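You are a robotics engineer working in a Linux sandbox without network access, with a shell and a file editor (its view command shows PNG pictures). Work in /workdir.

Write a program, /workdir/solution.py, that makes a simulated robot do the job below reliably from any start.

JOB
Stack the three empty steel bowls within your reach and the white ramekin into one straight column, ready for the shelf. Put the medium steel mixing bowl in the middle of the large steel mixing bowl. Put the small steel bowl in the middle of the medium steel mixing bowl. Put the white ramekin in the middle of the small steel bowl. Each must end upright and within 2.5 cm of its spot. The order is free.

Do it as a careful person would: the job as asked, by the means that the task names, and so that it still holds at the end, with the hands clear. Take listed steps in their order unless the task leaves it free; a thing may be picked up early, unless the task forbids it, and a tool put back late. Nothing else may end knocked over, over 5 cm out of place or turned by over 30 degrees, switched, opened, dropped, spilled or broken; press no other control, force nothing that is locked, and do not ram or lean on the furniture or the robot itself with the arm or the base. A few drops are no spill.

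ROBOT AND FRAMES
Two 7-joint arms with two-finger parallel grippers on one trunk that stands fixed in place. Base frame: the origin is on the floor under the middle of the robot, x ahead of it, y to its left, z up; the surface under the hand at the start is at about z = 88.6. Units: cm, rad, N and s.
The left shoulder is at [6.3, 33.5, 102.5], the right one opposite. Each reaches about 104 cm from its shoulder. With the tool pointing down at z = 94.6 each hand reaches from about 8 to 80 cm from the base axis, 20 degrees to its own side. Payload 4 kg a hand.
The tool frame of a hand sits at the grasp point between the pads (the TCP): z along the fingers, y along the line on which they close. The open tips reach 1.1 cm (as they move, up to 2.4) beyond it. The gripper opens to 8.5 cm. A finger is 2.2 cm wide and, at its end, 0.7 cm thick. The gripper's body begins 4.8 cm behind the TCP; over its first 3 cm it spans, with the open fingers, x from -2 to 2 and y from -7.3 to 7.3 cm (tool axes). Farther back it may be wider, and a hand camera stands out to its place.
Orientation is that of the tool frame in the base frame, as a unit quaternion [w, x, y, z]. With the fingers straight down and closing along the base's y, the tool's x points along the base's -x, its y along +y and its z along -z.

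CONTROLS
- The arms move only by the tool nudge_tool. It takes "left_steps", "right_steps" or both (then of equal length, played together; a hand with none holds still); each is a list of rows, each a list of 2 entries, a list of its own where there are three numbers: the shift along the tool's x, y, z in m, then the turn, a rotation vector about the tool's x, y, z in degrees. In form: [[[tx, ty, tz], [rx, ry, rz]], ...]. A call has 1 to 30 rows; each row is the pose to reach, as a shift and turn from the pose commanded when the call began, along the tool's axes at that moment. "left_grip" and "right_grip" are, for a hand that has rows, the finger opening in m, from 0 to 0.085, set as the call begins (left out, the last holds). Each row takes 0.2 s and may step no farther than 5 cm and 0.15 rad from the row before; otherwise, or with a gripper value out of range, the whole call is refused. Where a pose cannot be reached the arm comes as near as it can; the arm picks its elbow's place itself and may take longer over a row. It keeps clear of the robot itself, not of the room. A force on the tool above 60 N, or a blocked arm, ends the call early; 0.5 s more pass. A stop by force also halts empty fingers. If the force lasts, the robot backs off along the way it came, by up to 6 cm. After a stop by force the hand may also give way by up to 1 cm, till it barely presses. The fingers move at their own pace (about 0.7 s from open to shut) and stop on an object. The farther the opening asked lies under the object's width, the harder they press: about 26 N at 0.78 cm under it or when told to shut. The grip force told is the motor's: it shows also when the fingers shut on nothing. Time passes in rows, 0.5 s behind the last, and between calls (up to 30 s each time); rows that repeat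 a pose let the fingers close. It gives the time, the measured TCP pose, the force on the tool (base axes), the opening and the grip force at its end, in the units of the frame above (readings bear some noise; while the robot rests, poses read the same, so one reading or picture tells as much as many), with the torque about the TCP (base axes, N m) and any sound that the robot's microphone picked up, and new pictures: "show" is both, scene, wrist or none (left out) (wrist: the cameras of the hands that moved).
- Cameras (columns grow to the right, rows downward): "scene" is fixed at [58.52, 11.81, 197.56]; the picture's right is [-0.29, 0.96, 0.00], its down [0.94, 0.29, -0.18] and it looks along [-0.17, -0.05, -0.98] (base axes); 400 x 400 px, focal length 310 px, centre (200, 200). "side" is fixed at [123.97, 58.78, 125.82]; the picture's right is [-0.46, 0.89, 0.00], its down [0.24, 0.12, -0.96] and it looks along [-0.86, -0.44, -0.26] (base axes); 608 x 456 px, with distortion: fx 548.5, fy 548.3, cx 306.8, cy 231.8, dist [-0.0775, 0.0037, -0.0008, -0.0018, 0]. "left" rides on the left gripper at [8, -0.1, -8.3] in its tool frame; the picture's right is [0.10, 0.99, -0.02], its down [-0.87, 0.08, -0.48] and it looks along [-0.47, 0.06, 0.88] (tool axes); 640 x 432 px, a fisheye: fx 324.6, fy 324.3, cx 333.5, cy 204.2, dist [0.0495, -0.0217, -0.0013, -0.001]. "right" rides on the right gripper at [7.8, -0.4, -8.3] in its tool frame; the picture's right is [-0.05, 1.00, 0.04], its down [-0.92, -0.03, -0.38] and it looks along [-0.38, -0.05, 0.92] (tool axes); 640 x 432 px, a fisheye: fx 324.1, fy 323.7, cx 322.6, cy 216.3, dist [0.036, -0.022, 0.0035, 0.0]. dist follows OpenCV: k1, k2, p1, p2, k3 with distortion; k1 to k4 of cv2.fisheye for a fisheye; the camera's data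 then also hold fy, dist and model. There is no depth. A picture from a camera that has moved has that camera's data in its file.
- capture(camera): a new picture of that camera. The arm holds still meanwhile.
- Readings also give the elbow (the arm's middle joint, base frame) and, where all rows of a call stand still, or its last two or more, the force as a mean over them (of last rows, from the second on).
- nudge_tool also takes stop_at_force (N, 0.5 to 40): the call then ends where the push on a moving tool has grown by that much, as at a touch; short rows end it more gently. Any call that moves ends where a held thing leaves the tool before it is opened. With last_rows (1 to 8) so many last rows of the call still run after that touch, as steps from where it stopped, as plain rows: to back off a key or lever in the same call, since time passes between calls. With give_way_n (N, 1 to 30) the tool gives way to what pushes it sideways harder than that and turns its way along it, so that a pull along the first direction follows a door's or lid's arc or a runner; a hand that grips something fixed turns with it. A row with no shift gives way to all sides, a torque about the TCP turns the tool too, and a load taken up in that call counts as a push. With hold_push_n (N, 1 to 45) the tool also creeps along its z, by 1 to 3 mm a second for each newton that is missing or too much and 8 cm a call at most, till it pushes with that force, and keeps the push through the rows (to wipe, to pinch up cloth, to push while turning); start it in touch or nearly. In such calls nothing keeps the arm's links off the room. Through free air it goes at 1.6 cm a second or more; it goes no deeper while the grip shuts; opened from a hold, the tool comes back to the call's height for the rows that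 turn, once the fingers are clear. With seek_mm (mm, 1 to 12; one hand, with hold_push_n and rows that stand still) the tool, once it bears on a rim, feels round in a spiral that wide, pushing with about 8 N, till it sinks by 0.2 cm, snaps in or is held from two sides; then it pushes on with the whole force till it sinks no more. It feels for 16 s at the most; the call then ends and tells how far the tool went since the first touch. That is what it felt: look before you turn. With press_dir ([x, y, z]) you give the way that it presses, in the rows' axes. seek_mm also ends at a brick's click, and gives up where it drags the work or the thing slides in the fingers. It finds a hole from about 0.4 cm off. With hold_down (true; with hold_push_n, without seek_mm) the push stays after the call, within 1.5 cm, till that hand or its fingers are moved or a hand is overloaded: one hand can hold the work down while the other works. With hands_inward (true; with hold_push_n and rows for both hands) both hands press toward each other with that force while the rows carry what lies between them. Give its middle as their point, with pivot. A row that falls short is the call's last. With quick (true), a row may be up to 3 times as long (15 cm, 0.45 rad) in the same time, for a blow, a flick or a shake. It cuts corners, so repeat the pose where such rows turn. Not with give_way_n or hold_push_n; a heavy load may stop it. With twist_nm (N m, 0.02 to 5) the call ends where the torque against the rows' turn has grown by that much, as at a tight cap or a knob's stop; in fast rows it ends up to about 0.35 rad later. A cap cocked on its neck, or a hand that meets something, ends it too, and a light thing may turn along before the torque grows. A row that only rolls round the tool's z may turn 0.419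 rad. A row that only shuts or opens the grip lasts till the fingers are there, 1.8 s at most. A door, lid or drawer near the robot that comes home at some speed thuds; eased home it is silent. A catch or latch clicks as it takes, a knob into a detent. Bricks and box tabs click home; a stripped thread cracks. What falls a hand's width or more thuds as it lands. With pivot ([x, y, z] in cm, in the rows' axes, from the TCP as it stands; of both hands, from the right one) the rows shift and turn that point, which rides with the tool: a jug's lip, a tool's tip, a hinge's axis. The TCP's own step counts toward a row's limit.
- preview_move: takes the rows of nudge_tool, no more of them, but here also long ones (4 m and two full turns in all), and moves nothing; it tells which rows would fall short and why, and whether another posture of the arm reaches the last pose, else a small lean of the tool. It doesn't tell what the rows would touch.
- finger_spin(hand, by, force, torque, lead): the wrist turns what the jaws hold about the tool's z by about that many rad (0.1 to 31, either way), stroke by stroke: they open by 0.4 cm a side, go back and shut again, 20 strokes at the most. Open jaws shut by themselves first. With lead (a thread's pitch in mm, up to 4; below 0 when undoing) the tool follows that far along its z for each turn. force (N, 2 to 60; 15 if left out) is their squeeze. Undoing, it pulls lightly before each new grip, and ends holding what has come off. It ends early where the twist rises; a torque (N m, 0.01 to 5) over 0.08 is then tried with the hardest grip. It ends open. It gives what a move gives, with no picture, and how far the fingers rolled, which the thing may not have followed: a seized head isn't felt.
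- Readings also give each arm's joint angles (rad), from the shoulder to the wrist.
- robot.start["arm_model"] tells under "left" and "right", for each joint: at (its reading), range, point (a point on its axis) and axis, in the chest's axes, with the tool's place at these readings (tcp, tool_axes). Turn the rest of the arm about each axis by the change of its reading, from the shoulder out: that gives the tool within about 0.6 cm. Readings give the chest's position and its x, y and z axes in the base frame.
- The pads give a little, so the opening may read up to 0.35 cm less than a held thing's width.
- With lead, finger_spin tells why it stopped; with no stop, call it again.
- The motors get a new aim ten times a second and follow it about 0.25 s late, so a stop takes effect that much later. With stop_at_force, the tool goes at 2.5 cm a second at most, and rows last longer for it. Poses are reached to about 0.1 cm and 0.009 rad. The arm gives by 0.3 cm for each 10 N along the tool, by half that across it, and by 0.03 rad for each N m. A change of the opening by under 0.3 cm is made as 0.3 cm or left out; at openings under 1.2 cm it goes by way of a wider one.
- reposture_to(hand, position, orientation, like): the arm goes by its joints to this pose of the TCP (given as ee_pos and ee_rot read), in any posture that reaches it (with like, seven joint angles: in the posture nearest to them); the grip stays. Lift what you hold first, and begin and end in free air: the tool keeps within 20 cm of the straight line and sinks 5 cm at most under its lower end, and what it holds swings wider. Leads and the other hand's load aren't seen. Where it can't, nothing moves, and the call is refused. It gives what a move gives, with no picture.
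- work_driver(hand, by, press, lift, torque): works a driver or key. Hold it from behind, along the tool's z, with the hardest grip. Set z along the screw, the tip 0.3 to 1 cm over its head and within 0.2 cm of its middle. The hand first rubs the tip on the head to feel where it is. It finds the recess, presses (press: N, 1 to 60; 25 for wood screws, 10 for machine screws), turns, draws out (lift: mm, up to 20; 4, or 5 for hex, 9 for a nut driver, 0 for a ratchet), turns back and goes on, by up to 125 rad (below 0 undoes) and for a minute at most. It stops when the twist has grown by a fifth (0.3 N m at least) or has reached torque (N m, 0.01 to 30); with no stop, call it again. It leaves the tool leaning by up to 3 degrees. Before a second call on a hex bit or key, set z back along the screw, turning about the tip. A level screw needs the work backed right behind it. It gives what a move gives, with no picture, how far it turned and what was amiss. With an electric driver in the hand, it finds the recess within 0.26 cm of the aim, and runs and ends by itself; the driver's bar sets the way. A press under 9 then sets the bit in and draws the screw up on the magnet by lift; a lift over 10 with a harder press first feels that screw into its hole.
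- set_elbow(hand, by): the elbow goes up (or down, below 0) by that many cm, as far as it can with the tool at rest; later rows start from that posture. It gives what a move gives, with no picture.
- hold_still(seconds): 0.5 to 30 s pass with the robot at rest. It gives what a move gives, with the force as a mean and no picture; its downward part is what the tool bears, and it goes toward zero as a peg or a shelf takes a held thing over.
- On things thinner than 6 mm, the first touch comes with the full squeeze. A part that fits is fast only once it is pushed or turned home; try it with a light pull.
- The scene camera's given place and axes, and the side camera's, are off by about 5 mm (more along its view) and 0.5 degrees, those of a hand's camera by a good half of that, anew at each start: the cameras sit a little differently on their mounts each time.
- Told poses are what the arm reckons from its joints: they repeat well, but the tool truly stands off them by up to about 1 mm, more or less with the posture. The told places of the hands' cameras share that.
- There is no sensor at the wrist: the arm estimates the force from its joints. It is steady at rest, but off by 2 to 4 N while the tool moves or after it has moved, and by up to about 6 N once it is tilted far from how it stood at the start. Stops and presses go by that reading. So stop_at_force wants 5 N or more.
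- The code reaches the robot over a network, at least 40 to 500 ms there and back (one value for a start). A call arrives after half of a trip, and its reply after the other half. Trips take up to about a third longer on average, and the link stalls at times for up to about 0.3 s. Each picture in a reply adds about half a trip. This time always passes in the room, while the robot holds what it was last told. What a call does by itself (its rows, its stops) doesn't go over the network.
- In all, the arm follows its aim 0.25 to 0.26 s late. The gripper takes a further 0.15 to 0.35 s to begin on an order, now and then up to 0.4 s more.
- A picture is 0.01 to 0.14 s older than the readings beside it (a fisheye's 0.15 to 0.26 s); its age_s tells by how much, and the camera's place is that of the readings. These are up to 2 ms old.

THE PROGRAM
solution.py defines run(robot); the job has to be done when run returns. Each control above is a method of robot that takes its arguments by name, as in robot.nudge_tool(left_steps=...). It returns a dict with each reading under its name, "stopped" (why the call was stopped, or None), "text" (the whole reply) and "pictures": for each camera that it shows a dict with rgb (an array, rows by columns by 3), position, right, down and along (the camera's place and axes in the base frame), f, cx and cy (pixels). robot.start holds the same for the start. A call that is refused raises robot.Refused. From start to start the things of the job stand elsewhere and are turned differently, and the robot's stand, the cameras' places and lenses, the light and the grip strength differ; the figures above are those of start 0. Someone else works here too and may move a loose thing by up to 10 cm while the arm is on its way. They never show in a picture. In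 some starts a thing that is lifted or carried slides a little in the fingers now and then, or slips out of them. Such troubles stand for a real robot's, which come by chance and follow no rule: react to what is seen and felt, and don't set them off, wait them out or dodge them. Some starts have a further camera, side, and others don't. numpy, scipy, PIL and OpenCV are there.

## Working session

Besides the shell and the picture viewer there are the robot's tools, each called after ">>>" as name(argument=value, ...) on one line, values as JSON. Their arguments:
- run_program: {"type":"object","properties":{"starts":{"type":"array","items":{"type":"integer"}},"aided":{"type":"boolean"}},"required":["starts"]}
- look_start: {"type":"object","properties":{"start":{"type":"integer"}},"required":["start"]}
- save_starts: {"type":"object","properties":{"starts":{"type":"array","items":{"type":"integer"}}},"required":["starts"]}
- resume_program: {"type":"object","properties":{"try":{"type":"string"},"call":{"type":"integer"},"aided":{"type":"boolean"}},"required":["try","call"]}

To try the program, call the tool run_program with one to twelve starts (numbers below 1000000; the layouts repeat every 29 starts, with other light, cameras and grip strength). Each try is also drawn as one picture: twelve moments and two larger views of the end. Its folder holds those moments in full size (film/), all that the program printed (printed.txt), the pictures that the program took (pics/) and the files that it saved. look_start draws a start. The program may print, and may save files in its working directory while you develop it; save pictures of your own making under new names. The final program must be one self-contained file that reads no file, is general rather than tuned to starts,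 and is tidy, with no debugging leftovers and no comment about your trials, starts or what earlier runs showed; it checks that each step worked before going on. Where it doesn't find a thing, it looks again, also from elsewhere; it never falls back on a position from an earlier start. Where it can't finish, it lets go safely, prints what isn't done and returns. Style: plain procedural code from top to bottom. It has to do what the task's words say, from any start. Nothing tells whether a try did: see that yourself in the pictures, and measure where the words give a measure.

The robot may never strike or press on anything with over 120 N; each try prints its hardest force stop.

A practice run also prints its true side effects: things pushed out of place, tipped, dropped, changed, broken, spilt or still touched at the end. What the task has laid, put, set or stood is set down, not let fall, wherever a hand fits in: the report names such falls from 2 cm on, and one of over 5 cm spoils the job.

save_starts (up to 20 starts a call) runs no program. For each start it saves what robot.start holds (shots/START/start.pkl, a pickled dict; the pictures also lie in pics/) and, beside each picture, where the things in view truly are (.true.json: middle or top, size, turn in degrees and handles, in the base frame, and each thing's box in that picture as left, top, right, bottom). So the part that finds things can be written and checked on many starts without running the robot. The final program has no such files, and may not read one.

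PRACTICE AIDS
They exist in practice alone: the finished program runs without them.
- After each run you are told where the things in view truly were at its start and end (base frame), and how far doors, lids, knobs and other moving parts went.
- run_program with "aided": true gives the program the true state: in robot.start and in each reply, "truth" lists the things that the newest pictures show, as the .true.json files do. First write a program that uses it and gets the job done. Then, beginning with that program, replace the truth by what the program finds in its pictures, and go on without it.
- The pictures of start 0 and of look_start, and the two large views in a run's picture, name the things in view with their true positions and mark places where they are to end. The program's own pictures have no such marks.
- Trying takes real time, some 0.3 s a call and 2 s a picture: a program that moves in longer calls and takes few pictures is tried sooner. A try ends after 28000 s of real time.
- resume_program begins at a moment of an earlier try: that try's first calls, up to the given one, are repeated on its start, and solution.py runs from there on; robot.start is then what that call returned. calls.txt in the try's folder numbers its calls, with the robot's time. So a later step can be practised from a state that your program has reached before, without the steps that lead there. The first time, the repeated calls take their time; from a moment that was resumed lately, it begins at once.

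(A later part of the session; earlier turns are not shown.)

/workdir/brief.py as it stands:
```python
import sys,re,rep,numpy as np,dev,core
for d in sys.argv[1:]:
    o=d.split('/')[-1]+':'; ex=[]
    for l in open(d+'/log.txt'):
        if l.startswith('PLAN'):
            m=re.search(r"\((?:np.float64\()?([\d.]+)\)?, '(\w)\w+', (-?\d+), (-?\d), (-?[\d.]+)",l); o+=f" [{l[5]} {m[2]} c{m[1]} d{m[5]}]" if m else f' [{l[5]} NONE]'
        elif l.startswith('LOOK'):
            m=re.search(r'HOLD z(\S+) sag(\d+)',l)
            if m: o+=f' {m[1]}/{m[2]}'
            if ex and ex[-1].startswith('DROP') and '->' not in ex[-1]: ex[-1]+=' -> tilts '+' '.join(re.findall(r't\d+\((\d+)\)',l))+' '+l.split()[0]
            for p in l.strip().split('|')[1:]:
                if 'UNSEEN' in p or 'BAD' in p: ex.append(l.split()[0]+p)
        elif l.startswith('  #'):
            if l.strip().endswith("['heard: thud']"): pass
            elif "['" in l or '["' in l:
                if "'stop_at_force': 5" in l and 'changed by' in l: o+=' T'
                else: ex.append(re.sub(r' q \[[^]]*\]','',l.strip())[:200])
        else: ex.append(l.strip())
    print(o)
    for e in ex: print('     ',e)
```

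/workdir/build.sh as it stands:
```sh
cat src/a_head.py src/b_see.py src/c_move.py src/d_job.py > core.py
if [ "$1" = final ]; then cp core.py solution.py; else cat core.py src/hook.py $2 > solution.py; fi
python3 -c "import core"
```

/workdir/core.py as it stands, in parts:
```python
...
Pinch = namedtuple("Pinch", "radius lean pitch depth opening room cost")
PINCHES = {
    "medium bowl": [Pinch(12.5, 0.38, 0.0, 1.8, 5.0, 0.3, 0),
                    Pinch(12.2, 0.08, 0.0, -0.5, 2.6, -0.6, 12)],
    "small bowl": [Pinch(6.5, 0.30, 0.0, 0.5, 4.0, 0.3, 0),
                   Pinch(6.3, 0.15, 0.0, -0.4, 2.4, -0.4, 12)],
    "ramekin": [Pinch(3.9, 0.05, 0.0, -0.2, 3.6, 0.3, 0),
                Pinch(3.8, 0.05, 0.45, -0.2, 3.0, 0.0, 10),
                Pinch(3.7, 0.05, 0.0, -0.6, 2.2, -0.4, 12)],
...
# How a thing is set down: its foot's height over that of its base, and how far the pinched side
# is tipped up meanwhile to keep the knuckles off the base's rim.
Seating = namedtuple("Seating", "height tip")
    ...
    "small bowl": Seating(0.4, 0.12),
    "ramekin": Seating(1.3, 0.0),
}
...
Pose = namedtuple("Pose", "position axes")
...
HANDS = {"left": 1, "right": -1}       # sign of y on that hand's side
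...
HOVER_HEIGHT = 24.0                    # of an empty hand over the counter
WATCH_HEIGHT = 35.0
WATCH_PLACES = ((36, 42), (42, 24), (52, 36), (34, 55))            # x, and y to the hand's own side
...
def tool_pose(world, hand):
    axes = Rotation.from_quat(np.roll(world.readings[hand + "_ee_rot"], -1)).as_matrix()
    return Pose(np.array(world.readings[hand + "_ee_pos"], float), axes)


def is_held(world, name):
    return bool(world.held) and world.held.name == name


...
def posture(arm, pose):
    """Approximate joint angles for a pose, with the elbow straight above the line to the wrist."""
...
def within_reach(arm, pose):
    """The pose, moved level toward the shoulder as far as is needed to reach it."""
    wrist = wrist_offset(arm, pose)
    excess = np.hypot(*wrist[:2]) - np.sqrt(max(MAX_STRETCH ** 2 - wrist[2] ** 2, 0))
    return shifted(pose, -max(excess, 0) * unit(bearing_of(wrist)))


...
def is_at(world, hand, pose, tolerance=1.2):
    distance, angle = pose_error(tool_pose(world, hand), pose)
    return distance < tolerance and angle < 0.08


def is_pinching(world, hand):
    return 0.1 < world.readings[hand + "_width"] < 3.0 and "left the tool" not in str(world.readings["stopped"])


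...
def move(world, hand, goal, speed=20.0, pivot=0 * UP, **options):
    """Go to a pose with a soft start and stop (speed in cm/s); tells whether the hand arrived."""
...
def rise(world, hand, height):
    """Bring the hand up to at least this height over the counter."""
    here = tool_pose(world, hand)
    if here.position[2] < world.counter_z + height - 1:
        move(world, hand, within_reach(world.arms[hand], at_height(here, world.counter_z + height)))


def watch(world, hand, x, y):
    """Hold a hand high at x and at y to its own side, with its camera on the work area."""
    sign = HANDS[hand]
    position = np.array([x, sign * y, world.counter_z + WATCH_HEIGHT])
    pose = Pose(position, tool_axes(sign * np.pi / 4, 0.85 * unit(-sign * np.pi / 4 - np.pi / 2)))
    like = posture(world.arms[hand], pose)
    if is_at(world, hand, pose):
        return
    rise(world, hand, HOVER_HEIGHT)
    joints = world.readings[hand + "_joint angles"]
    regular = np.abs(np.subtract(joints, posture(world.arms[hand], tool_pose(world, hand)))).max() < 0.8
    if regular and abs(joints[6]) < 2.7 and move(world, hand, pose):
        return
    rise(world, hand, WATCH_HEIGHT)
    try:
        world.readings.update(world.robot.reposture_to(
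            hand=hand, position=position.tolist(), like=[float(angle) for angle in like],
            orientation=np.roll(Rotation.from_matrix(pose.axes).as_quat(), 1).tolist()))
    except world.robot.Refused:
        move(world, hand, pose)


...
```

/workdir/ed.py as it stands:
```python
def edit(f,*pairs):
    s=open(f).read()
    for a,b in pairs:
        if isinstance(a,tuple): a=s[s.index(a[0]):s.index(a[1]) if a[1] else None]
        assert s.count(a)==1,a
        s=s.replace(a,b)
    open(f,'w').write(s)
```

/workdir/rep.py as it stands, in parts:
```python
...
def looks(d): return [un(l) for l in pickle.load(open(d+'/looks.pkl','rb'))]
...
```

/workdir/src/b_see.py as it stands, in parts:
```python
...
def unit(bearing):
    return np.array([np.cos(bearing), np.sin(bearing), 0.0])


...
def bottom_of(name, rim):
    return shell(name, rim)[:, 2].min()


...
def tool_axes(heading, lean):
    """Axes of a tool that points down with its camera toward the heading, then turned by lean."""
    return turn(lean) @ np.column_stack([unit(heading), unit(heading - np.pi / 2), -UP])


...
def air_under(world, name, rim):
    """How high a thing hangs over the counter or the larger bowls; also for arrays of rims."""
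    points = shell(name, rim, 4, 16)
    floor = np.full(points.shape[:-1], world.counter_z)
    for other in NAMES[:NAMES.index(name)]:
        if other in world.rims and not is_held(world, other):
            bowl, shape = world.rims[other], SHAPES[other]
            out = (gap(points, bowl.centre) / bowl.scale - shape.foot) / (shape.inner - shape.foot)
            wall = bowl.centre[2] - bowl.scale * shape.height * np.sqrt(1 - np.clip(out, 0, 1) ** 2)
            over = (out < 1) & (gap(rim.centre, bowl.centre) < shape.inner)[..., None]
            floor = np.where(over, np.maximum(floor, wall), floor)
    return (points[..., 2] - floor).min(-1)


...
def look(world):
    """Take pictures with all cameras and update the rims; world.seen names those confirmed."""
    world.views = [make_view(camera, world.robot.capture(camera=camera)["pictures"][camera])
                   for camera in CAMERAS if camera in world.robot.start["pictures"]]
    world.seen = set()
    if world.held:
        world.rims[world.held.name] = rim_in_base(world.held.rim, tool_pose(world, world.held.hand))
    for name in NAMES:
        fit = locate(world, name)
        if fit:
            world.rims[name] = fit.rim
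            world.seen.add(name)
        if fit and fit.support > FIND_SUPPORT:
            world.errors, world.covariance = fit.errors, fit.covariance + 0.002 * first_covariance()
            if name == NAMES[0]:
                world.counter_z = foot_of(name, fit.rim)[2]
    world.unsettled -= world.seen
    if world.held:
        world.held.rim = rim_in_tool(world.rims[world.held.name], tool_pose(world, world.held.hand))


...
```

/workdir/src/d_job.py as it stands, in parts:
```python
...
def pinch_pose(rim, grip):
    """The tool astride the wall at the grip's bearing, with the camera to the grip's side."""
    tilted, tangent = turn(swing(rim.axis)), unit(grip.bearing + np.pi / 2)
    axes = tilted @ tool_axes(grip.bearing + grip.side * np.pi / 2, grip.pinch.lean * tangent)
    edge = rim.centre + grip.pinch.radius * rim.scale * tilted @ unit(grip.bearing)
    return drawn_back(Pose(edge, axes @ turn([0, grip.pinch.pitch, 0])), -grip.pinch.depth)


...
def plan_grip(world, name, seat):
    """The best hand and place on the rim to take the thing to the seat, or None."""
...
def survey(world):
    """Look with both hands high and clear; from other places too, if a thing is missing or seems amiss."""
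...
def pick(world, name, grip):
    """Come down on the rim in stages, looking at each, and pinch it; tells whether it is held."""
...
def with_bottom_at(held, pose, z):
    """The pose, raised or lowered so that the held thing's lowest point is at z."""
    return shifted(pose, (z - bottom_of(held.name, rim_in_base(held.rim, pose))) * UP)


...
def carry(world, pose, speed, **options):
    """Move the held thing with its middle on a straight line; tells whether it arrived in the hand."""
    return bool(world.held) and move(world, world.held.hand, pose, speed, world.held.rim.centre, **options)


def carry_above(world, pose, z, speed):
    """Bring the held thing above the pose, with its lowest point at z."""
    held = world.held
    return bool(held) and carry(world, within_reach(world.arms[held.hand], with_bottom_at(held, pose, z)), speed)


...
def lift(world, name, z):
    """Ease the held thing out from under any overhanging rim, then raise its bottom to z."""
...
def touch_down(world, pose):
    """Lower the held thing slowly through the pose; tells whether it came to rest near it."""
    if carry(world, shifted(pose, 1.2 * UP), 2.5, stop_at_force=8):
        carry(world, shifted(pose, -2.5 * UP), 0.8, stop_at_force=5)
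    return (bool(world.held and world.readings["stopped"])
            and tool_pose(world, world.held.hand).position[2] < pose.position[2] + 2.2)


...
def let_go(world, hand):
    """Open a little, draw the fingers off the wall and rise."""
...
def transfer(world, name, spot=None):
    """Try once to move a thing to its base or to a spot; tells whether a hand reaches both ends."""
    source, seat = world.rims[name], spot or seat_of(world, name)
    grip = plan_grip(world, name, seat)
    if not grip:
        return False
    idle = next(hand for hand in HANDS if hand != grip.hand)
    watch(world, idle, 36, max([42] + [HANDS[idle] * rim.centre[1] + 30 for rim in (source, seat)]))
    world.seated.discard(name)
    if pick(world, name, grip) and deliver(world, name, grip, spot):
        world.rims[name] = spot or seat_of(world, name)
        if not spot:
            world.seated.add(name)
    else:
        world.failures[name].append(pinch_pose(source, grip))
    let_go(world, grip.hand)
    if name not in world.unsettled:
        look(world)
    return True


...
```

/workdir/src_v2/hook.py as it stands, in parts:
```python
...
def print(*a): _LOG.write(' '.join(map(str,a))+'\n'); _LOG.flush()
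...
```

```bash
cd /workdir && python3 brief.py runs/015_* | cut -c1-330 | head -100
```

```text
015_start73: [m r c0.6 d1.8] -1.8/2 T [m r c0.6 d1.8] -1.7/2 [m r c0.5 d1.8] -1.9/1 -1.8/1 -1.8/1 T [s r c2.0 d0.5] -0.5/2 T [s l c2.1 d0.5] 0.2/4 [s r c0.3 d0.5] -0.3/2 -0.4/3 -0.4/3 T [r r c0.1 d-0.2] [r r c0.0 d-0.2]
      BACK medium bowl
      DROP medium bowl 27.8 -> tilts 0 0 0 0 LOOK9
      BACK small bowl
      DROP small bowl 19.9 -> tilts 0 0 0 0 LOOK25
      #239 440.2 nudge r n11  [32.22, 7.62, 108.79] F [-1.2, 0.0, 0.1] w 0.0 16.6 ['heard: thud', 'stopped in row 11 (right hand): the held thing left the tool; the commanded pose is now the measured one']
      The ramekin slipped out of the fingers.
      #260 490.3 nudge r n12  [26.99, 2.72, 100.56] F [0.5, 0.7, -1.6] w 0.0 17.5 ['stopped in row 6 (right hand): the held thing left the tool; the commanded pose is now the measured one']
      The ramekin slipped out of the fingers.
      #261 492.9 nudge r n10  [26.92, 2.51, 106.04] F [0.6, -0.3, -1.2] w 0.0 17.9 ['heard: thud, thud']
      LOOK38 r UNSEEN -0.15/0.31 t0(0) e-60.4-134.3+95.3
      LOOK39 r UNSEEN -0.15/0.31 t0 @28.9,6.0,98.3
      LOOK40 r UNSEEN -0.15/0.23 t0 @28.9,6.0,98.3
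      LOOK41 r UNSEEN -0.13/0.29 t0 @28.9,6.0,98.3
      Not done: the ramekin is not seen to stand in the middle of the small bowl.
015_start74: [m l c0.0 d1.8] -1.7/3 T [m l c0.0 d1.8] -1.7/3 [m l c0.0 d1.8] -1.8/2 -1.8/2 -1.9/2 T [s l c0.9 d0.5] -0.2/1 T [s l c2.2 d0.5] -0.7/1 [s l c0.0 d0.5]
      BACK medium bowl
      DROP medium bowl 26.9 -> tilts 0 0 0 LOOK9
      BACK small bowl
      DROP small bowl 27.8 -> tilts 0 0 0 LOOK25
      LOOK25 s UNSEEN -0.10/0.26 t7(0) e+11.1+20.8+103.8 
      LOOK25 r UNSEEN -1.78/0.30 t2(0) e-0.1-0.0+0.1
      LOOK26 s UNSEEN -0.15/0.28 t7 @46.0,12.7,105.6 
      LOOK26 r UNSEEN -1.86/-2.17 t2(0) e-0.1-0.0+0.1
      LOOK27 s UNSEEN -0.15/0.24 t7(0) e+11.1+20.8+103.8 
      LOOK27 r UNSEEN -1.86/0.24 t2(0) e-0.1-0.0+0.1
      LOOK28 s UNSEEN -0.11/0.15 t7(0) e+11.1+20.8+103.8 
      LOOK28 r UNSEEN -1.84/0.24 t2(0) e-0.1-0.0+0.1
      LOOK29 s UNSEEN -0.12/0.28 t7 @46.0,12.7,105.6 
      LOOK29 r UNSEEN -1.89/0.34 t2(0) e-0.1-0.0+0.1
      LOOK30 s UNSEEN -0.13/0.23 t7 @46.0,12.7,105.6 
      LOOK30 r UNSEEN -1.67/-1.85 t2(0) e-0.1-0.0+0.1
      LOOK31 s UNSEEN 0.01/0.32 t7(0) e+11.1+20.8+103.8 
      LOOK31 r UNSEEN -1.62/0.25 t2(0) e-0.1-0.0+0.1
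      Not done: the small bowl is not seen to stand in the middle of the medium bowl.
      Not done: the ramekin is not seen to stand in the middle of the small bowl.
015_start75: [m l c0.0 d1.8] -1.7/2 T [m l c0.1 d1.8] -1.9/2 [s r c0.8 d0.5] -0.6/5 T [s r c1.0 d0.5] -0.6/1 [s r c0.0 d0.5]
      BACK medium bowl
      DROP medium bowl 15.3 -> tilts 0 2 0 0 LOOK9
      BACK small bowl
      DROP small bowl 12.0 -> tilts 0 1 173 0 LOOK18
      LOOK18 s UNSEEN -0.10/0.30 t7(173) e-3.8+12.1+13.1 
      LOOK19 s UNSEEN -0.09/0.26 t7(173) e-3.8+12.1+13.1 
      LOOK20 s UNSEEN -0.10/0.24 t7(173) e-3.8+12.1+13.1 
      LOOK21 s UNSEEN -0.10/0.24 t7(173) e-3.8+12.1+13.1 
      LOOK22 s UNSEEN -0.07/0.27 t7(173) e-3.8+12.1+13.1 
      LOOK23 s UNSEEN -0.07/0.27 t7(173) e-3.8+12.1+13.1 
      LOOK24 s UNSEEN -0.05/0.25 t7(173) e-3.8+12.1+13.1 
      Not done: the small bowl is not seen to stand in the middle of the medium bowl.
      Not done: the ramekin is not seen to stand in the middle of the small bowl.
015_start76: [m l c0.1 d1.8] -1.5/2 T [m l c0.1 d1.8] -1.5/3 [m l c0.5 d1.8] -1.8/1 -1.8/1 -1.7/1 T [s l c1.1 d0.5] -0.8/4 T [s r c2.1 d0.5] -0.9/3 [s r c0.1 d0.5] -0.4/1 -0.3/1 -0.2/2 T [r l c2.2 d-0.2] -0.0/2 T [r l c2.2 d-0.2] 0.1/2 [r l c2.3 d-0.2] 0.0/2 -0.1/2 -0.1/3 T
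      LOOK0 m 0.68/0.46 t2(0) e+0.7+0.9-0.4 BAD 
      BACK medium bowl
      DROP medium bowl 23.7 -> tilts 0 0 0 LOOK9
      BACK small bowl
      DROP small bowl 15.5 -> tilts 0 1 0 LOOK25
      BACK ramekin
      DROP ramekin 21.4 -> tilts 0 0 0 LOOK41
      Done: the bowls and the ramekin stand in one column.
015_start77: [m r c0.7 d1.8] -1.6/2 T [m r c0.7 d1.8] -1.7/1 [s r c0.2 d0.5] -0.3/1 T [s r c0.2 d0.5] -0.4/1 [s l c0.0 d0.5]
      BACK medium bowl
      DROP medium bowl 13.0 -> tilts 0 2 0 0 LOOK9
      BACK small bowl
      DROP small bowl 26.9
      #120 242.9 nudge r n1 {'right_grip': 0.05} [34.67, -5.26, 109.9] F [0.2, 1.9, 1.4] w 5.03 0.0 ['heard: thud, thud']
      #121 245.6 nudge r n10  [33.62, -5.15, 115.34] F [0.3, -0.6, -1.4] w 5.03 0.1 ['heard: thud, thud']
      LOOK18 s UNSEEN -0.07/0.25 t7(0) e+10.0+1.5+103.6 
      LOOK18 r UNSEEN -1.63/0.29 t1(0) e+0.0-0.1+0.1
      LOOK19 s UNSEEN -0.12/0.17 t7 @40.6,-5.2,106.8 
      LOOK19 r UNSEEN -1.67/0.31 t1(0) e+0.0-0.1+0.1
      LOOK20 s UNSEEN -0.10/0.13 t7 @40.6,-5.2,106.8 
      LOOK20 r UNSEEN -1.60/0.28 t1(0) e+0.0-0.1+0.1
      LOOK21 s UNSEEN -0.11/0.24 t7 @40.6,-5.2,106.8 
      LOOK21 r UNSEEN -1.66/0.35 t1(0) e+0.0-0.1+0.1
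      LOOK22 s UNSEEN -0.04/0.28 t7 @40.6,-5.2,106.8 
      LOOK22 r UNSEEN -1.65/0.35 t1(0) e+0.0-0.1+0.1
      LOOK23 s UNSEEN -0.03/0.34 t7 @40.6,-5.2,106.8 
      LOOK23 r 0.37/0.28 t1(0) e+31.3-32.1+0.2 BAD
      LOOK24 s UNSEEN -0.14/0.27 t7(0) e+10.0+1.5+103.6 
      LOOK24 r 0.38/0.30 t6(0) e+31.5-32.0+0.5 BAD
      Not done: the small bowl is not seen to stand in the middle of the medium bowl.
      Not done: the ramekin is not seen to stand in the middle of the small bowl.
015_start87: [m l c0.0 d1.8] -1.8/1 T [m l c0.0 d1.8] -1.9/1 [m l c0.0 d1.8] -1.7/2 -1.8/2 -1.7/2 T [s l c0.9 d0.5] [s r c2.2 d0.5] -0.3/2 T [s l c2.3 d0.5] -0.6/1 [s l c0.9 d0.5] -0.3/0 -0.3/1 -0.2/1 T [r l c0.8 d-0.2] 0.5/1 T [r r c0.4 d-0.2] 0.3/1 [r r c0.0 d-0.2]
      BACK medium bowl
      DROP medium bowl 26.6 -> tilts 0 0 0 0 LOOK9
      LOOK23 m UNSEEN 0.33/0.21 t3(0) e-0.1-0.8+0.2 
      BACK small bowl
      DROP small bowl 27.9 -> tilts 0 0 0 0 LOOK29
      BACK ramekin
      LOOK43 s UNSEEN 0.17/0.24 t2(0) e+0.1+0.3+0.1 
      DROP ramekin 18.3 -> tilts 0 0 0 95 LOOK45
      LOOK45 r UNSEEN -0.03/0.28 t0(95) e+4.9-15.3+12.5
      LOOK46 r UNSEEN 0.02/0.17 t0(95) e+4.9-15.3+12.5
      LOOK47 r UNSEEN -0.06/0.21 t0(95) e+4.9-15.3+12.5
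      LOOK48 r UNSEEN -0.07/0.06 t0(95) e+4.9-15.3+12.5
      LOOK49 r UNSEEN -0.02/0.29 t0(95) e+4.9-15.3+12.5
      LOOK50 r UNSEEN 0.00/0.33 t0(95) e+4.9-15.3+12.5
      LOOK51 r UNSEEN -0.01/0.27 t0(95) e+4.9-15.3+12.5
      Not done: the ramekin is not seen to stand in the middle of the small bowl.
```

View /workdir/runs/015_start87/film.png

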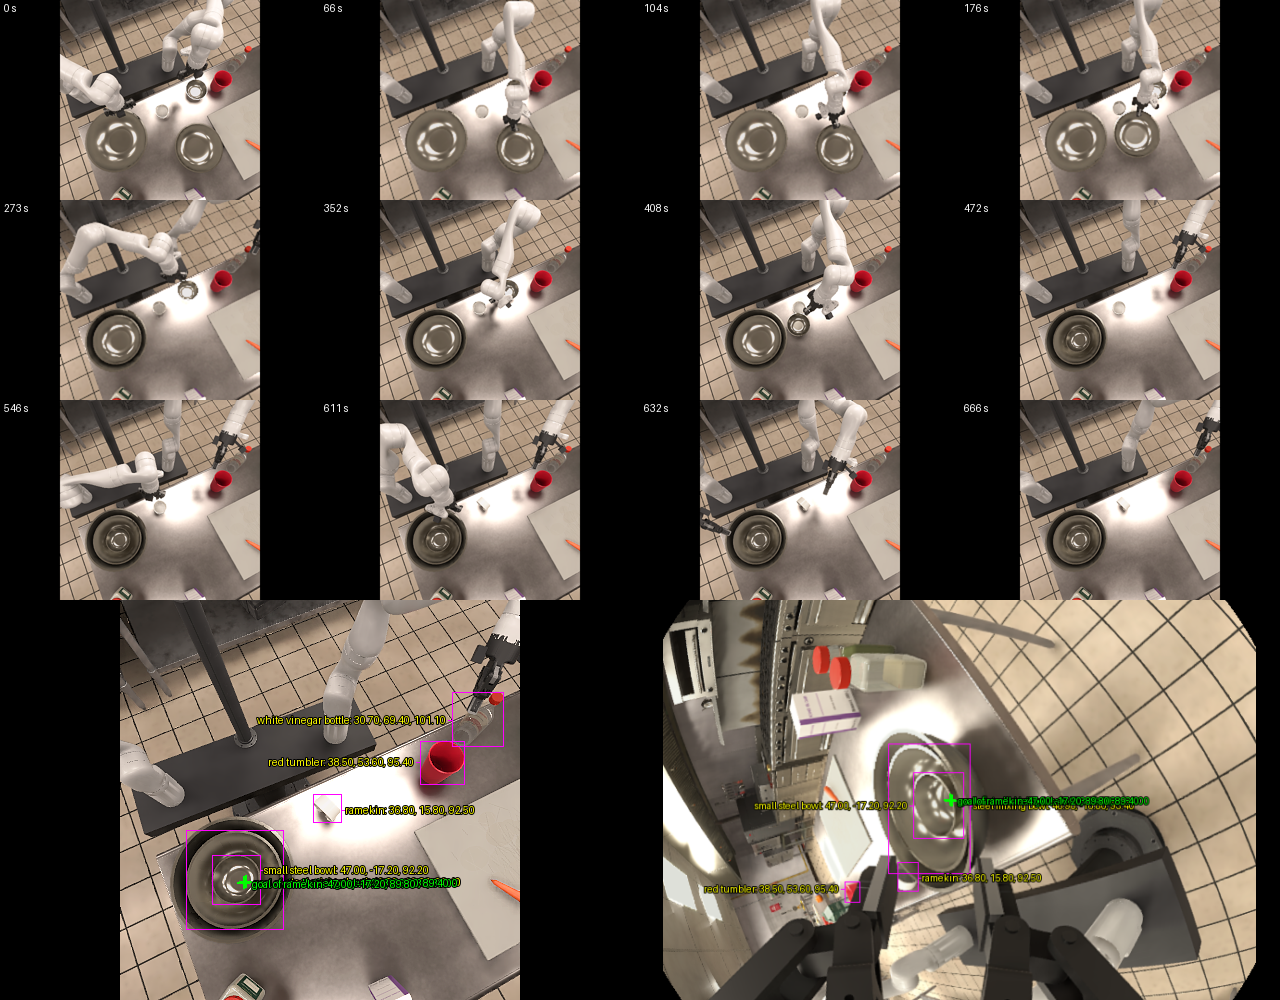

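```bash
cd /workdir && cat > grips.py <<'E'
import glob,re,sys,numpy as np,collections
R=collections.defaultdict(list)
for d in sorted(glob.glob('runs/0*')):
    try: L=open(d+'/log.txt').read().split('\n')
    except: continue
    plan=None
    for i,l in enumerate(L):
        if l.startswith('PLAN'):
            m=re.search(r"'(\w)\w+', (-?\d+), (-?\d), (-?[\d.]+)",l); plan=m and (l[5],m[4])
        if re.search(r"_grip': 0\.0\}",l) and plan:
            w=re.search(r' w (\S+) (\S+)',l); nx=next((x for x in L[i+1:] if x.startswith('  #')),'')
            w2=re.search(r' w (\S+) (\S+)',nx)
            slip=False
            for x in L[i+1:]:
                if x.startswith('PLAN') or x.startswith('DROP'): break
                if 'left the tool' in x: slip=True
            h=next((re.search(r'HOLD z(\S+)',x)[1] for x in L[i+1:i+4] if 'HOLD' in x),'-')
            R[plan].append((float(w[1]),float(w2[1]),float(w[2]),slip,h,d[5:]))
for k,v in R.items():
    print(k,len(v),'slips',sum(x[3] for x in v))
    print('   ',' '.join(f"{x[0]:.2f}>{x[1]:.2f}"+('!'+x[5] if x[3] else '') for x in sorted(v)))
E
python3 grips.py; sh lg runs/015_start73 '/#22[0-9] /,/#261 /p' | sed 's/| l .*| r/| r/' | cut -c1-170
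```

```text
('m', '1.8') 72 slips 1
    1.12>1.12 1.20>1.20 1.24>1.24 1.24>1.24 1.24>1.24 1.24>1.24 1.26>1.26 1.26>1.26 1.27>1.27 1.28>1.25 1.28>1.28 1.28>1.28 1.28>1.28 1.29>1.29 1.29>1.29 1.30>1.30 1.32>1.32 1.32>1.32 1.32>1.32 1.32>1.32 1.32>1.32 1.32>1.32 1.33>1.22 1.33>1.33 1.33>1.33 1.33>1.33 1.33>1.33 1.34>1.34 1.35>1.29 1.35>1.35 1.35>1.35 1.35>1.35 1.35>1.35 1.36>0.00!013_start58 1.36>1.36 1.36>1.36 1.36>1.36 1.36>1.36 1.36>1.36 1.36>1.36 1.36>1.36 1.37>1.30 1.37>1.37 1.37>1.37 1.37>1.37 1.37>1.37 1.37>1.37 1.37>1.37 1.40>1.35 1.40>1.36 1.40>1.40 1.40>1.40 1.40>1.40 1.40>1.40 1.41>1.41 1.43>1.43 1.43>1.43 1.44>1.34 1.44>1.44 1.45>1.45 1.48>1.44 1.48>1.48 1.48>1.48 1.48>1.48 1.49>1.25 1.49>1.39 1.49>1.49 1.49>1.49 1.55>1.55 1.56>1.56 1.56>1.56 1.60>1.60
('s', '0.5') 78 slips 1
    0.36>0.39 0.38>0.38 0.38>0.38 0.39>0.39 0.39>0.39 0.39>0.39 0.39>0.39 0.39>0.39 0.39>0.39 0.39>0.39 0.40>0.40 0.40>0.40 0.40>0.40 0.40>0.40 0.40>0.40 0.40>0.40 0.40>0.40 0.40>0.40 0.40>0.40 0.40>0.40 0.40>0.40 0.40>0.40 0.40>0.40 0.40>0.40 0.40>0.40 0.40>0.40 0.40>0.40 0.40>0.40 0.40>0.40 0.40>0.40 0.40>0.40 0.40>0.40 0.40>0.40 0.40>0.40 0.40>0.40 0.40>0.40 0.40>0.40 0.41>0.37 0.41>0.41 0.41>0.41 0.41>0.41 0.41>0.41 0.41>0.41 0.41>0.41 0.41>0.41 0.41>0.41 0.41>0.41 0.41>0.41 0.41>0.41 0.41>0.41 0.41>0.41 0.42>0.42 0.44>0.44 0.45>0.45 0.48>0.28 0.48>0.44 0.53>0.47 0.53>0.48 0.65>0.59 0.67>0.64 0.68>0.65 0.72>0.72 0.73>0.68 0.76>0.76 0.76>0.76 0.76>0.76 0.79>0.79 0.80>0.80 0.81>0.81 0.82>0.82 0.83>0.81 0.83>0.83 0.84>0.84 0.84>0.84 0.84>0.84!008_start0 0.84>0.84 0.84>0.84 0.85>0.85
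('r', '-0.2') 76 slips 3
    0.35>0.35 0.35>0.35 0.35>0.35 0.36>0.36 0.36>0.36 0.36>0.36 0.36>0.36 0.36>0.36 0.36>0.36 0.36>0.36 0.36>0.36 0.36>0.36 0.36>0.36 0.36>0.36 0.36>0.36 0.36>0.36 0.36>0.36 0.36>0.36 0.36>0.36 0.36>0.36 0.36>0.36 0.36>0.36 0.36>0.36 0.36>0.36 0.37>0.00!015_start73 0.37>0.00!015_start73 0.37>0.37 0.37>0.37 0.37>0.37 0.40>0.36 0.41>0.41 0.47>0.47 0.48>0.48 0.55>0.35 0.60>0.60 0.64>0.64 0.67>0.36 0.67>0.67 0.68>0.68 0.70>0.70 0.72>0.72 0.72>0.72 0.79>0.68 0.84>0.84 0.84>0.84 0.87>0.75 0.87>0.84 0.87>0.87 0.92>0.84 0.92>0.92 0.96>0.93 0.96>0.96 0.96>0.96 0.99>0.99 0.99>0.99 0.99>0.99 0.99>0.99 1.00>0.96 1.00>1.00 1.00>1.00 1.00>1.00 1.01>0.96 1.01>0.97 1.01>1.01 1.01>1.01 1.01>1.01 1.01>1.01 1.01>1.01 1.03>0.00!011_start40 1.03>1.00 1.03>1.00 1.03>1.03 1.03>1.03 1.04>1.00 1.04>1.01 1.08>1.00
('s', '-0.4') 16 slips 0
    0.29>0.29 0.36>0.32 0.37>0.32 0.39>0.36 0.39>0.36 0.40>0.36 0.40>0.36 0.40>0.36 0.41>0.36 0.53>0.44 0.55>0.43 0.60>0.60 0.65>0.55 0.68>0.65 0.76>0.68 0.81>0.76
('r', '-0.6') 15 slips 4
    0.35>0.35 0.36>0.00!013_start58 0.36>0.00!012_start46 0.36>0.00!012_start46 0.36>0.36 0.36>0.36 0.36>0.36 0.37>0.37 0.60>0.56 0.72>0.00!012_start60 0.83>0.83 0.99>0.99 1.01>1.01 1.01>1.01 1.03>1.03
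('m', '-0.3') 1 slips 0
    1.57>1.40
('m', '-0.4') 10 slips 4
    0.00>2.35 0.00>2.40 0.95>0.95 1.13>1.13 1.39>1.25!012_start60 1.40>0.00!012_start48 1.43>1.20 1.44>1.25!012_start60 1.44>1.25 1.61>1.44!012_start60
('m', '-0.5') 4 slips 1
    0.79>0.77 1.20>1.03 1.51>1.37!013_start60 1.64>1.45
  #220 406.8 repos r n0  [36.04, -42.07, 124.94] F [-1.5, 2.2, -0.8] w 1.81 0.0 
LOOK32 #224 2.9s | r 0.64/0.01 t1(0) e-0.1-0.3-0.2
PLAN ramekin (np.float64(0.1), 'right', -123, -1, -0.2) [ 42.  -27.7  96.5]
  #225 417.3 r n30 {'right_grip': 0.036000000000000004} [32.07, 6.73, 114.21] F [-0.7, -0.3, 0.2] w 3.59 0.1 
  #226 418.1 r n1 {'right_grip': 0.036000000000000004} [32.05, 7.2, 114.04] F [0.6, -0.3, 0.8] w 3.59 0.0 
LOOK33 #230 3.1s | r 0.72/0.30 t1(0) e-0.0-0.1+0.0
  #231 428.9 r n18 S10 [31.98, 7.36, 98.56] F [0.3, 0.4, 0.6] w 3.59 0.1 
LOOK34 #235 2.9s | r 0.69/0.32 t1(0) e-0.1-0.1+0.1
  #236 433.9 r n3  [32.11, 7.4, 97.6] F [0.3, 0.3, 1.3] w 3.59 0.1 
  #237 435.9 r n7 S8 [32.07, 7.52, 94.44] F [-1.1, -0.2, 1.5] w 3.59 0.0 
  #238 437.3 r n1 {'right_grip': 0.0} [32.08, 7.52, 94.48] F [-0.4, -0.8, 0.8] w 0.37 18.1 
  #239 440.2 r n11  [32.22, 7.62, 108.79] F [-1.2, 0.0, 0.1] w 0.0 16.6 ['heard: thud', 'stopped in row 11 (right hand): the held thing left the tool; the commanded pose 
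The ramekin slipped out of the fingers.
  #240 442.9 r n10  [32.05, 7.39, 114.28] F [-1.0, 0.5, -2.3] w 0.0 16.6 
  #241 445.9 r n5  [32.02, 7.37, 124.83] F [-0.8, 0.0, -1.1] w 0.0 16.4 
  #242 454.5 repos r n0  [36.0, -42.0, 124.79] F [-0.6, 2.3, 0.3] w 0.0 16.7 
LOOK35 #246 10.3s | r 0.58/0.35 t1(0) e-0.3-0.4-0.3
PLAN ramekin (np.float64(0.0), 'right', -120, 1, -0.2) [ 42.  -27.6  96.4]
  #247 469.3 r n14 {'right_grip': 0.036000000000000004} [26.65, 2.1, 114.13] F [-0.4, -0.9, -0.5] w 3.59 0.0 
LOOK36 #251 3.0s | r 0.66/0.32 t2(0) e-0.1-0.1-0.0
  #252 480.2 r n18 S10 [26.92, 2.4, 98.34] F [-0.6, 1.2, 1.4] w 3.59 0.0 
LOOK37 #256 3.0s | r 0.69/0.31 t0(0) e-0.1-0.2+0.1
  #257 485.2 r n3  [27.0, 2.56, 97.62] F [-0.6, -0.2, 0.7] w 3.59 0.0 
  #258 487.2 r n7 S8 [27.02, 2.75, 94.35] F [-0.3, 0.2, 1.3] w 3.59 0.0 
  #259 488.6 r n1 {'right_grip': 0.0} [27.03, 2.76, 94.4] F [0.2, 0.9, 2.8] w 0.37 18.2 
  #260 490.3 r n12  [26.99, 2.72, 100.56] F [0.5, 0.7, -1.6] w 0.0 17.5 ['stopped in row 6 (right hand): the held thing left the tool; the commanded pose is now the measu
The ramekin slipped out of the fingers.
  #261 492.9 r n10  [26.92, 2.51, 106.04] F [0.6, -0.3, -1.2] w 0.0 17.9 ['heard: thud, thud']
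```

```bash
cd /workdir && sed -n '236,241p' runs/015_start73/calls.txt | cut -c1-120; cat > src/exp.py <<'E'

# development only: lift the ramekin repeatedly with two pinch depths and log how it sits
def advance(w):
    n='ramekin'
    for k in range(6):
        depth=DEPTHS[k%len(DEPTHS)]
        PINCHES[n]=[PINCHES[n][0]._replace(depth=depth)]
        if n not in w.seen: return False
        g=plan_grip(w,n,w.rims[n])
        if not g: return False
        if pick(w,n,g):
            start,floor=tool_pose(w,g.hand),bottom_of(n,w.rims[n])
            if lift(w,n,floor+14.6):
                look(w); carry_above(w,start,floor+3,8)
                if w.held: touch_down(w,with_bottom_at(w.held,start,floor))
        let_go(w,g.hand)
        if n in w.unsettled: survey(w)
        else: look(w)
        w.failures[n]=[pinch_pose(w.rims[n],g)]; w.failures[n]=[]
    return False
DEPTHS=[0.7,-0.2]
E
sh build.sh dev src/exp.py
```

```text
236 433.9 s nudge_tool
237 435.9 s nudge_tool
238 437.3 s nudge_tool
239 440.2 s nudge_tool
240 442.9 s nudge_tool
241 445.9 s nudge_tool
```

>>> run_program(starts=[73,64,46,62], aided=true)

```text
start 73: the program ran to its end; ended at 261 s after 163 calls; force stops 0; side effects: none; picture: runs/016_start73/film.png
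truly, at the start (base frame, cm): steel mixing bowl middle [65.1, 13.9, 94.3], turned -180.0 degrees; line bowl top [42.5, -27.5, 90.2], turned 101.0 degrees; small steel bowl middle [43.8, 24.6, 92.6], turned 6.0 degrees; bowl m top [65.1, 13.9, 90.2], turned -180.0 degrees; ramekin middle [34.3, 10.8, 92.0], turned 92.0 degrees; bowl s top [43.8, 24.6, 90.2], turned 6.0 degrees; large steel mixing bowl middle [42.5, -27.5, 95.6], turned 101.0 degrees; red tumbler middle [46.6, 43.5, 96.6], turned -146.0 degrees
truly, at the end (base frame, cm): steel mixing bowl middle [65.1, 13.9, 94.3], turned -180.0 degrees; line bowl top [42.5, -27.5, 90.2], turned 101.0 degrees; small steel bowl middle [43.8, 24.6, 92.6], turned 6.0 degrees; bowl m top [65.1, 13.9, 90.2], turned -180.0 degrees; ramekin middle [41.8, 11.3, 92.0], turned 118.0 degrees; bowl s top [43.8, 24.6, 90.2], turned 6.0 degrees; large steel mixing bowl middle [42.5, -27.5, 95.6], turned 101.0 degrees; red tumbler middle [46.6, 43.5, 96.6], turned -146.0 degrees; garlic powder jar middle [69.7, -35.5, 98.9], turned -118.0 degrees

start 64: the program ran to its end; ended at 125 s after 66 calls; force stops 0; side effects: none; picture: runs/016_start64/film.png
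truly, at the start (base frame, cm): steel mixing bowl middle [66.4, 14.2, 93.0], turned -180.0 degrees; line bowl top [54.7, -24.8, 88.9], turned 79.0 degrees; small steel bowl middle [42.0, 19.8, 91.3], turned 18.0 degrees; bowl m top [66.4, 14.2, 88.9], turned -180.0 degrees; ramekin middle [43.4, 2.4, 90.7], turned -73.0 degrees; bowl s top [42.0, 19.8, 88.9], turned 18.0 degrees; red tumbler middle [37.4, 36.2, 95.3], turned -138.0 degrees; large steel mixing bowl middle [54.7, -24.8, 94.3], turned 79.0 degrees
truly, at the end (base frame, cm): steel mixing bowl middle [66.4, 14.2, 93.0], turned -180.0 degrees; line bowl top [54.7, -24.8, 88.9], turned 79.0 degrees; small steel bowl middle [42.0, 19.8, 91.3], turned 18.0 degrees; bowl m top [66.4, 14.2, 88.9], turned -180.0 degrees; ramekin middle [43.2, 2.2, 90.7], turned -73.0 degrees; bowl s top [42.0, 19.8, 88.9], turned 18.0 degrees; large steel mixing bowl middle [54.7, -24.8, 94.3], turned 79.0 degrees; red tumbler middle [37.4, 36.2, 95.3], turned -138.0 degrees

start 46: the program ran to its end; ended at 297 s after 177 calls; force stops 0; side effects: none; picture: runs/016_start46/film.png
truly, at the start (base frame, cm): steel mixing bowl middle [59.5, 25.2, 92.4], turned -158.0 degrees; line bowl top [47.9, -17.1, 88.4], turned -172.0 degrees; small steel bowl middle [33.7, 29.9, 90.8], turned 14.0 degrees; bowl m top [59.5, 25.2, 88.4], turned -158.0 degrees; ramekin middle [31.3, 14.5, 90.1], turned 111.0 degrees; bowl s top [33.7, 29.9, 88.4], turned 14.0 degrees; large steel mixing bowl middle [47.9, -17.1, 93.8], turned -172.0 degrees; red tumbler middle [36.3, 51.6, 94.8], turned 161.0 degrees; garlic powder jar middle [72.1, -24.3, 97.6], turned -93.0 degrees
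truly, at the end (base frame, cm): steel mixing bowl middle [59.5, 25.2, 92.4], turned -158.0 degrees; line bowl top [47.9, -17.1, 88.4], turned -172.0 degrees; small steel bowl middle [33.7, 29.9, 90.8], turned 14.0 degrees; bowl m top [59.5, 25.2, 88.4], turned -158.0 degrees; ramekin middle [32.2, 14.0, 90.1], turned 91.0 degrees; bowl s top [33.7, 29.9, 88.4], turned 14.0 degrees; red tumbler middle [36.3, 51.6, 94.8], turned 161.0 degrees; white vinegar bottle middle [35.1, 67.7, 99.8], turned -177.0 degrees; large steel mixing bowl middle [47.9, -17.1, 93.8], turned -172.0 degrees

start 62: the program ran to its end; ended at 269 s after 170 calls; force stops 0; side effects: none; picture: runs/016_start62/film.png
truly, at the start (base frame, cm): steel mixing bowl middle [58.4, 5.9, 93.2], turned -7.0 degrees; line bowl top [48.9, -25.2, 89.1], turned 8.0 degrees; small steel bowl middle [34.5, 20.3, 91.5], turned 168.0 degrees; bowl m top [58.4, 5.9, 89.1], turned -7.0 degrees; ramekin middle [32.2, 0.2, 90.8], turned -143.0 degrees; bowl s top [34.5, 20.3, 89.1], turned 168.0 degrees; large steel mixing bowl middle [48.9, -25.2, 94.5], turned 8.0 degrees; red tumbler middle [40.7, 43.4, 95.5], turned -163.0 degrees
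truly, at the end (base frame, cm): steel mixing bowl middle [58.4, 5.9, 93.2], turned -7.0 degrees; line bowl top [48.9, -25.2, 89.1], turned 8.0 degrees; small steel bowl middle [34.5, 20.3, 91.5], turned 168.0 degrees; bowl m top [58.4, 5.9, 89.1], turned -7.0 degrees; ramekin middle [28.0, 3.5, 90.8], turned -139.0 degrees; bowl s top [34.5, 20.3, 89.1], turned 168.0 degrees; red tumbler middle [40.7, 43.4, 95.5], turned -163.0 degrees; white vinegar bottle middle [35.0, 58.3, 100.9], turned 145.0 degrees; large steel mixing bowl middle [48.9, -25.2, 94.5], turned 8.0 degrees; garlic powder jar middle [68.5, -40.5, 99.3], turned -109.0 degrees
```

```bash
cd /workdir && python3 brief.py runs/016_* | cut -c1-300; for d in runs/016_*; do grep -o "_grip': 0.0}.* w [0-9.]* [0-9.]*" $d/log.txt | sed 's/.* w //' | tr '\n' ';'; echo; done
```

```text
016_start46: [r r c0.1 d0.7] -0.7/4 T [r r c0.1 d-0.2] 0.4/2 T [r r c0.1 d0.7] -0.5/1 T [r r c0.1 d-0.2] 0.4/1 T [r r c0.1 d0.7] -0.6/2 T [r r c0.0 d-0.2] 0.7/1 T
      Not done: the medium bowl is not seen to stand in the middle of the large bowl.
      Not done: the small bowl is not seen to stand in the middle of the medium bowl.
      Not done: the ramekin is not seen to stand in the middle of the small bowl.
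016_start62: [r l c0.0 d0.7] -0.5/1 T [r l c0.0 d-0.2] 0.3/1 T [r l c0.0 d0.7] -0.5/5 T [r l c0.0 d-0.2] 0.3/1 T [r l c0.0 d0.7] -0.6/1 T [r l c0.0 d-0.2]
      #162 256.6 nudge l n12  [28.99, 4.2, 102.24] F [-2.0, 0.3, -0.3] w 0.0 17.5 ['stopped in row 8 (left hand): the held thing left the tool; the commanded pose is now the measured one']
      The ramekin slipped out of the fingers.
      Not done: the medium bowl is not seen to stand in the middle of the large bowl.
      Not done: the small bowl is not seen to stand in the middle of the medium bowl.
      Not done: the ramekin is not seen to stand in the middle of the small bowl.
016_start64: [r r c0.0 d0.7] -0.5/1 T [r l c0.0 d-0.2] [r l c0.0 d0.7] [r l c0.0 d-0.2] [r l c0.0 d0.7] [r l c0.0 d-0.2]
      #37 85.9 nudge l n12 {'left_grip': 0.036000000000000004} [40.06, 7.25, 113.37] F [-0.6, 21.8, 5.2] w 3.64 0.1 ['left hand out of reach, approached as far as the arm can: row 11 (row 11: the arm would 
      #43 98.0 nudge l n4 {'left_grip': 0.036000000000000004} [39.9, 6.4, 115.73] F [2.9, 27.7, -11.1] w 3.64 0.1 ['left hand out of reach, approached as far as the arm can: row 3 (row 3: the arm would meet
      #44 99.1 nudge l n10  [39.9, 6.41, 115.71] F [3.0, 27.8, -11.3] w 3.64 0.0 ['left hand out of reach, approached as far as the arm can: row 1 (row 1: the arm would meet the other arm; short by 0.6 cm a
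      #49 105.7 nudge l n3 {'left_grip': 0.036000000000000004} [39.9, 6.41, 115.71] F [3.0, 27.8, -11.4] w 3.64 0.0 ['left hand out of reach, approached as far as the arm can: row 1 (row 1: the arm would me
      #50 106.8 nudge l n10  [39.9, 6.41, 115.71] F [3.0, 27.6, -11.2] w 3.64 0.1 ['left hand out of reach, approached as far as the arm can: row 1 (row 1: the arm would meet the other arm; short by 0.6 cm 
      #55 113.3 nudge l n3 {'left_grip': 0.036000000000000004} [39.9, 6.41, 115.71] F [3.0, 27.6, -11.4] w 3.64 0.0 ['left hand out of reach, approached as far as the arm can: row 1 (row 1: the arm would me
      #56 114.4 nudge l n10  [39.9, 6.41, 115.71] F [3.0, 27.6, -11.4] w 3.64 0.0 ['left hand out of reach, approached as far as the arm can: row 1 (row 1: the arm would meet the other arm; short by 0.6 cm 
      #61 121.0 nudge l n3 {'left_grip': 0.036000000000000004} [39.9, 6.41, 115.71] F [3.0, 27.6, -11.4] w 3.64 0.1 ['left hand out of reach, approached as far as the arm can: row 1 (row 1: the arm would me
      #62 122.1 nudge l n10  [39.9, 6.41, 115.71] F [2.9, 27.6, -11.3] w 3.64 0.0 ['left hand out of reach, approached as far as the arm can: row 1 (row 1: the arm would meet the other arm; short by 0.6 cm 
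      Not done: the medium bowl is not seen to stand in the middle of the large bowl.
      Not done: the small bowl is not seen to stand in the middle of the medium bowl.
      Not done: the ramekin is not seen to stand in the middle of the small bowl.
016_start73: [r l c0.0 d0.7] -0.7/1 T [r l c0.0 d-0.2] [r l c0.0 d0.7] -0.7/1 T [r l c0.0 d-0.2] 0.0/1 T [r l c0.0 d0.7] -0.7/2 T [r l c0.0 d-0.2] 0.2/2 T
      Not done: the medium bowl is not seen to stand in the middle of the large bowl.
      Not done: the small bowl is not seen to stand in the middle of the medium bowl.
      Not done: the ramekin is not seen to stand in the middle of the small bowl.
0.67 29.6;0.36 26.1;0.36 25.8;0.36 26.2;0.36 25.8;0.36 25.3;
0.35 17.9;0.35 18.1;0.35 18.5;0.35 18.2;0.35 17.7;0.35 17.9;
1.0 30.7;
0.85 21.8;0.93 22.2;0.89 22.4;0.85 21.8;0.37 18.1;
```

```bash
cd /workdir && cat > e6.py <<'E'
from ed import edit
edit('src/a_head.py',
('Pinch(3.9, 0.05, 0.0, -0.2, 3.6, 0.3, 0)','Pinch(3.9, 0.05, 0.0, 0.6, 3.6, 0.3, 0)'),
('Pinch(3.8, 0.05, 0.45, -0.2, 3.0, 0.0, 10)','Pinch(3.8, 0.05, 0.45, 0.2, 3.0, 0.0, 10)'),
('"ramekin": Seating(1.3, 0.0)','"ramekin": Seating(1.3, 0.07)'),
('to keep the knuckles off the base\'s rim.','to keep the outer finger off the base.'))
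edit('src/b_see.py',
('if other in world.rims and not is_held(world, other):','if other in world.rims and other not in world.unsettled and not is_held(world, other):'),
('''            world.seen.add(name)
''','''            world.seen.add(name)
            world.unsettled.discard(name)
'''),
('''    world.unsettled -= world.seen
''',''))
edit('src/c_move.py',
(('def watch(',None),'''def reposture(world, hand, pose):
    """Go to a pose by the joints, ending with the elbow up; tells whether the hand arrived."""
    try:
        world.readings.update(world.robot.reposture_to(
            hand=hand, position=pose.position.tolist(),
            orientation=np.roll(Rotation.from_matrix(pose.axes).as_quat(), 1).tolist(),
            like=[float(angle) for angle in posture(world.arms[hand], pose)]))
    except world.robot.Refused:
        return False
    return is_at(world, hand, pose)


def watch(world, hand, x, y):
    """Hold a hand high at x and at y to its own side, its camera on the work; tells if it is there."""
    sign, arm = HANDS[hand], world.arms[hand]
    pose = Pose(np.array([x, sign * y, world.counter_z + WATCH_HEIGHT]),
                tool_axes(sign * np.pi / 4, 0.85 * unit(-sign * np.pi / 4 - np.pi / 2)))
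    if is_at(world, hand, pose, 2.0):
        return True
    rise(world, hand, HOVER_HEIGHT)
    joints = world.readings[hand + "_joint angles"]
    regular = np.abs(np.subtract(joints, posture(arm, tool_pose(world, hand)))).max() < 0.8
    if regular and abs(joints[6]) < 2.7 and move(world, hand, pose):
        return True
    rise(world, hand, WATCH_HEIGHT)
    return reposture(world, hand, pose) or move(world, hand, pose)
'''),
('''    return 0.1 < world.readings[hand + "_width"] < 3.0 and "left the tool" not in str(world.readings["stopped"])
''','''    slipped = "left the tool" in str(world.readings["stopped"])
    return 0.1 < world.readings[hand + "_width"] < 3.0 and not slipped
'''))
edit('src/d_job.py',
('''    watch(world, idle, 36, max([42] + [HANDS[idle] * rim.centre[1] + 30 for rim in (source, seat)]))
''','''    x, y = WATCH_PLACES[0]
    work_y = max(HANDS[idle] * rim.centre[1] for rim in (source, seat))
    if not any(watch(world, idle, x, max(y, work_y + margin)) for margin in (30, 22)):
        return False
'''),
('''tells whether a hand reaches both ends."""''','''tells whether there was a way to try."""'''),
('''    return bool(held) and carry(world, within_reach(world.arms[held.hand], with_bottom_at(held, pose, z)), speed)
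''','''    if not held:
        return False
    return carry(world, within_reach(world.arms[held.hand], with_bottom_at(held, pose, z)), speed)
'''))
E
python3 e6.py; sh build.sh; awk 'length>110{print FILENAME": "FNR": "length}' core.py
cat > ends.py <<'E'
import sys,rep,dev,numpy as np
for d in sys.argv[1:]:
    T={}
    for L in rep.looks(d)[-2:]: T.update(L['truth'])
    c=[T.get(n) for n in dev.N.values()]
    print(d[5:],' '.join(f"{np.hypot(*np.subtract(a['centre'],b['centre'])[:2]):.1f}cm/{b['tilt']}deg" if a and b else (f"?/{b['tilt']}deg" if b else '?') for a,b in zip(c,c[1:])))
E
python3 ends.py runs/014_*
```

```text
014_start61 0.1cm/0deg 0.4cm/0deg 0.2cm/4deg
014_start62 0.1cm/0deg 0.4cm/0deg 0.0cm/1deg
014_start63 0.4cm/1deg 0.4cm/1deg 0.2cm/2deg
014_start64 0.3cm/0deg 0.5cm/0deg 0.1cm/3deg
014_start65 0.2cm/0deg 0.5cm/0deg 0.0cm/0deg
014_start66 0.1cm/0deg 0.5cm/0deg 0.1cm/1deg
014_start67 0.1cm/0deg 0.3cm/0deg 0.1cm/2deg
014_start68 0.3cm/0deg 0.4cm/0deg 0.1cm/2deg
014_start69 0.1cm/0deg 0.2cm/0deg 0.0cm/0deg
014_start70 0.2cm/0deg 0.4cm/0deg 0.1cm/2deg
014_start71 0.1cm/0deg 0.6cm/0deg 0.0cm/0deg
014_start72 0.1cm/0deg 0.2cm/0deg 0.2cm/2deg
```

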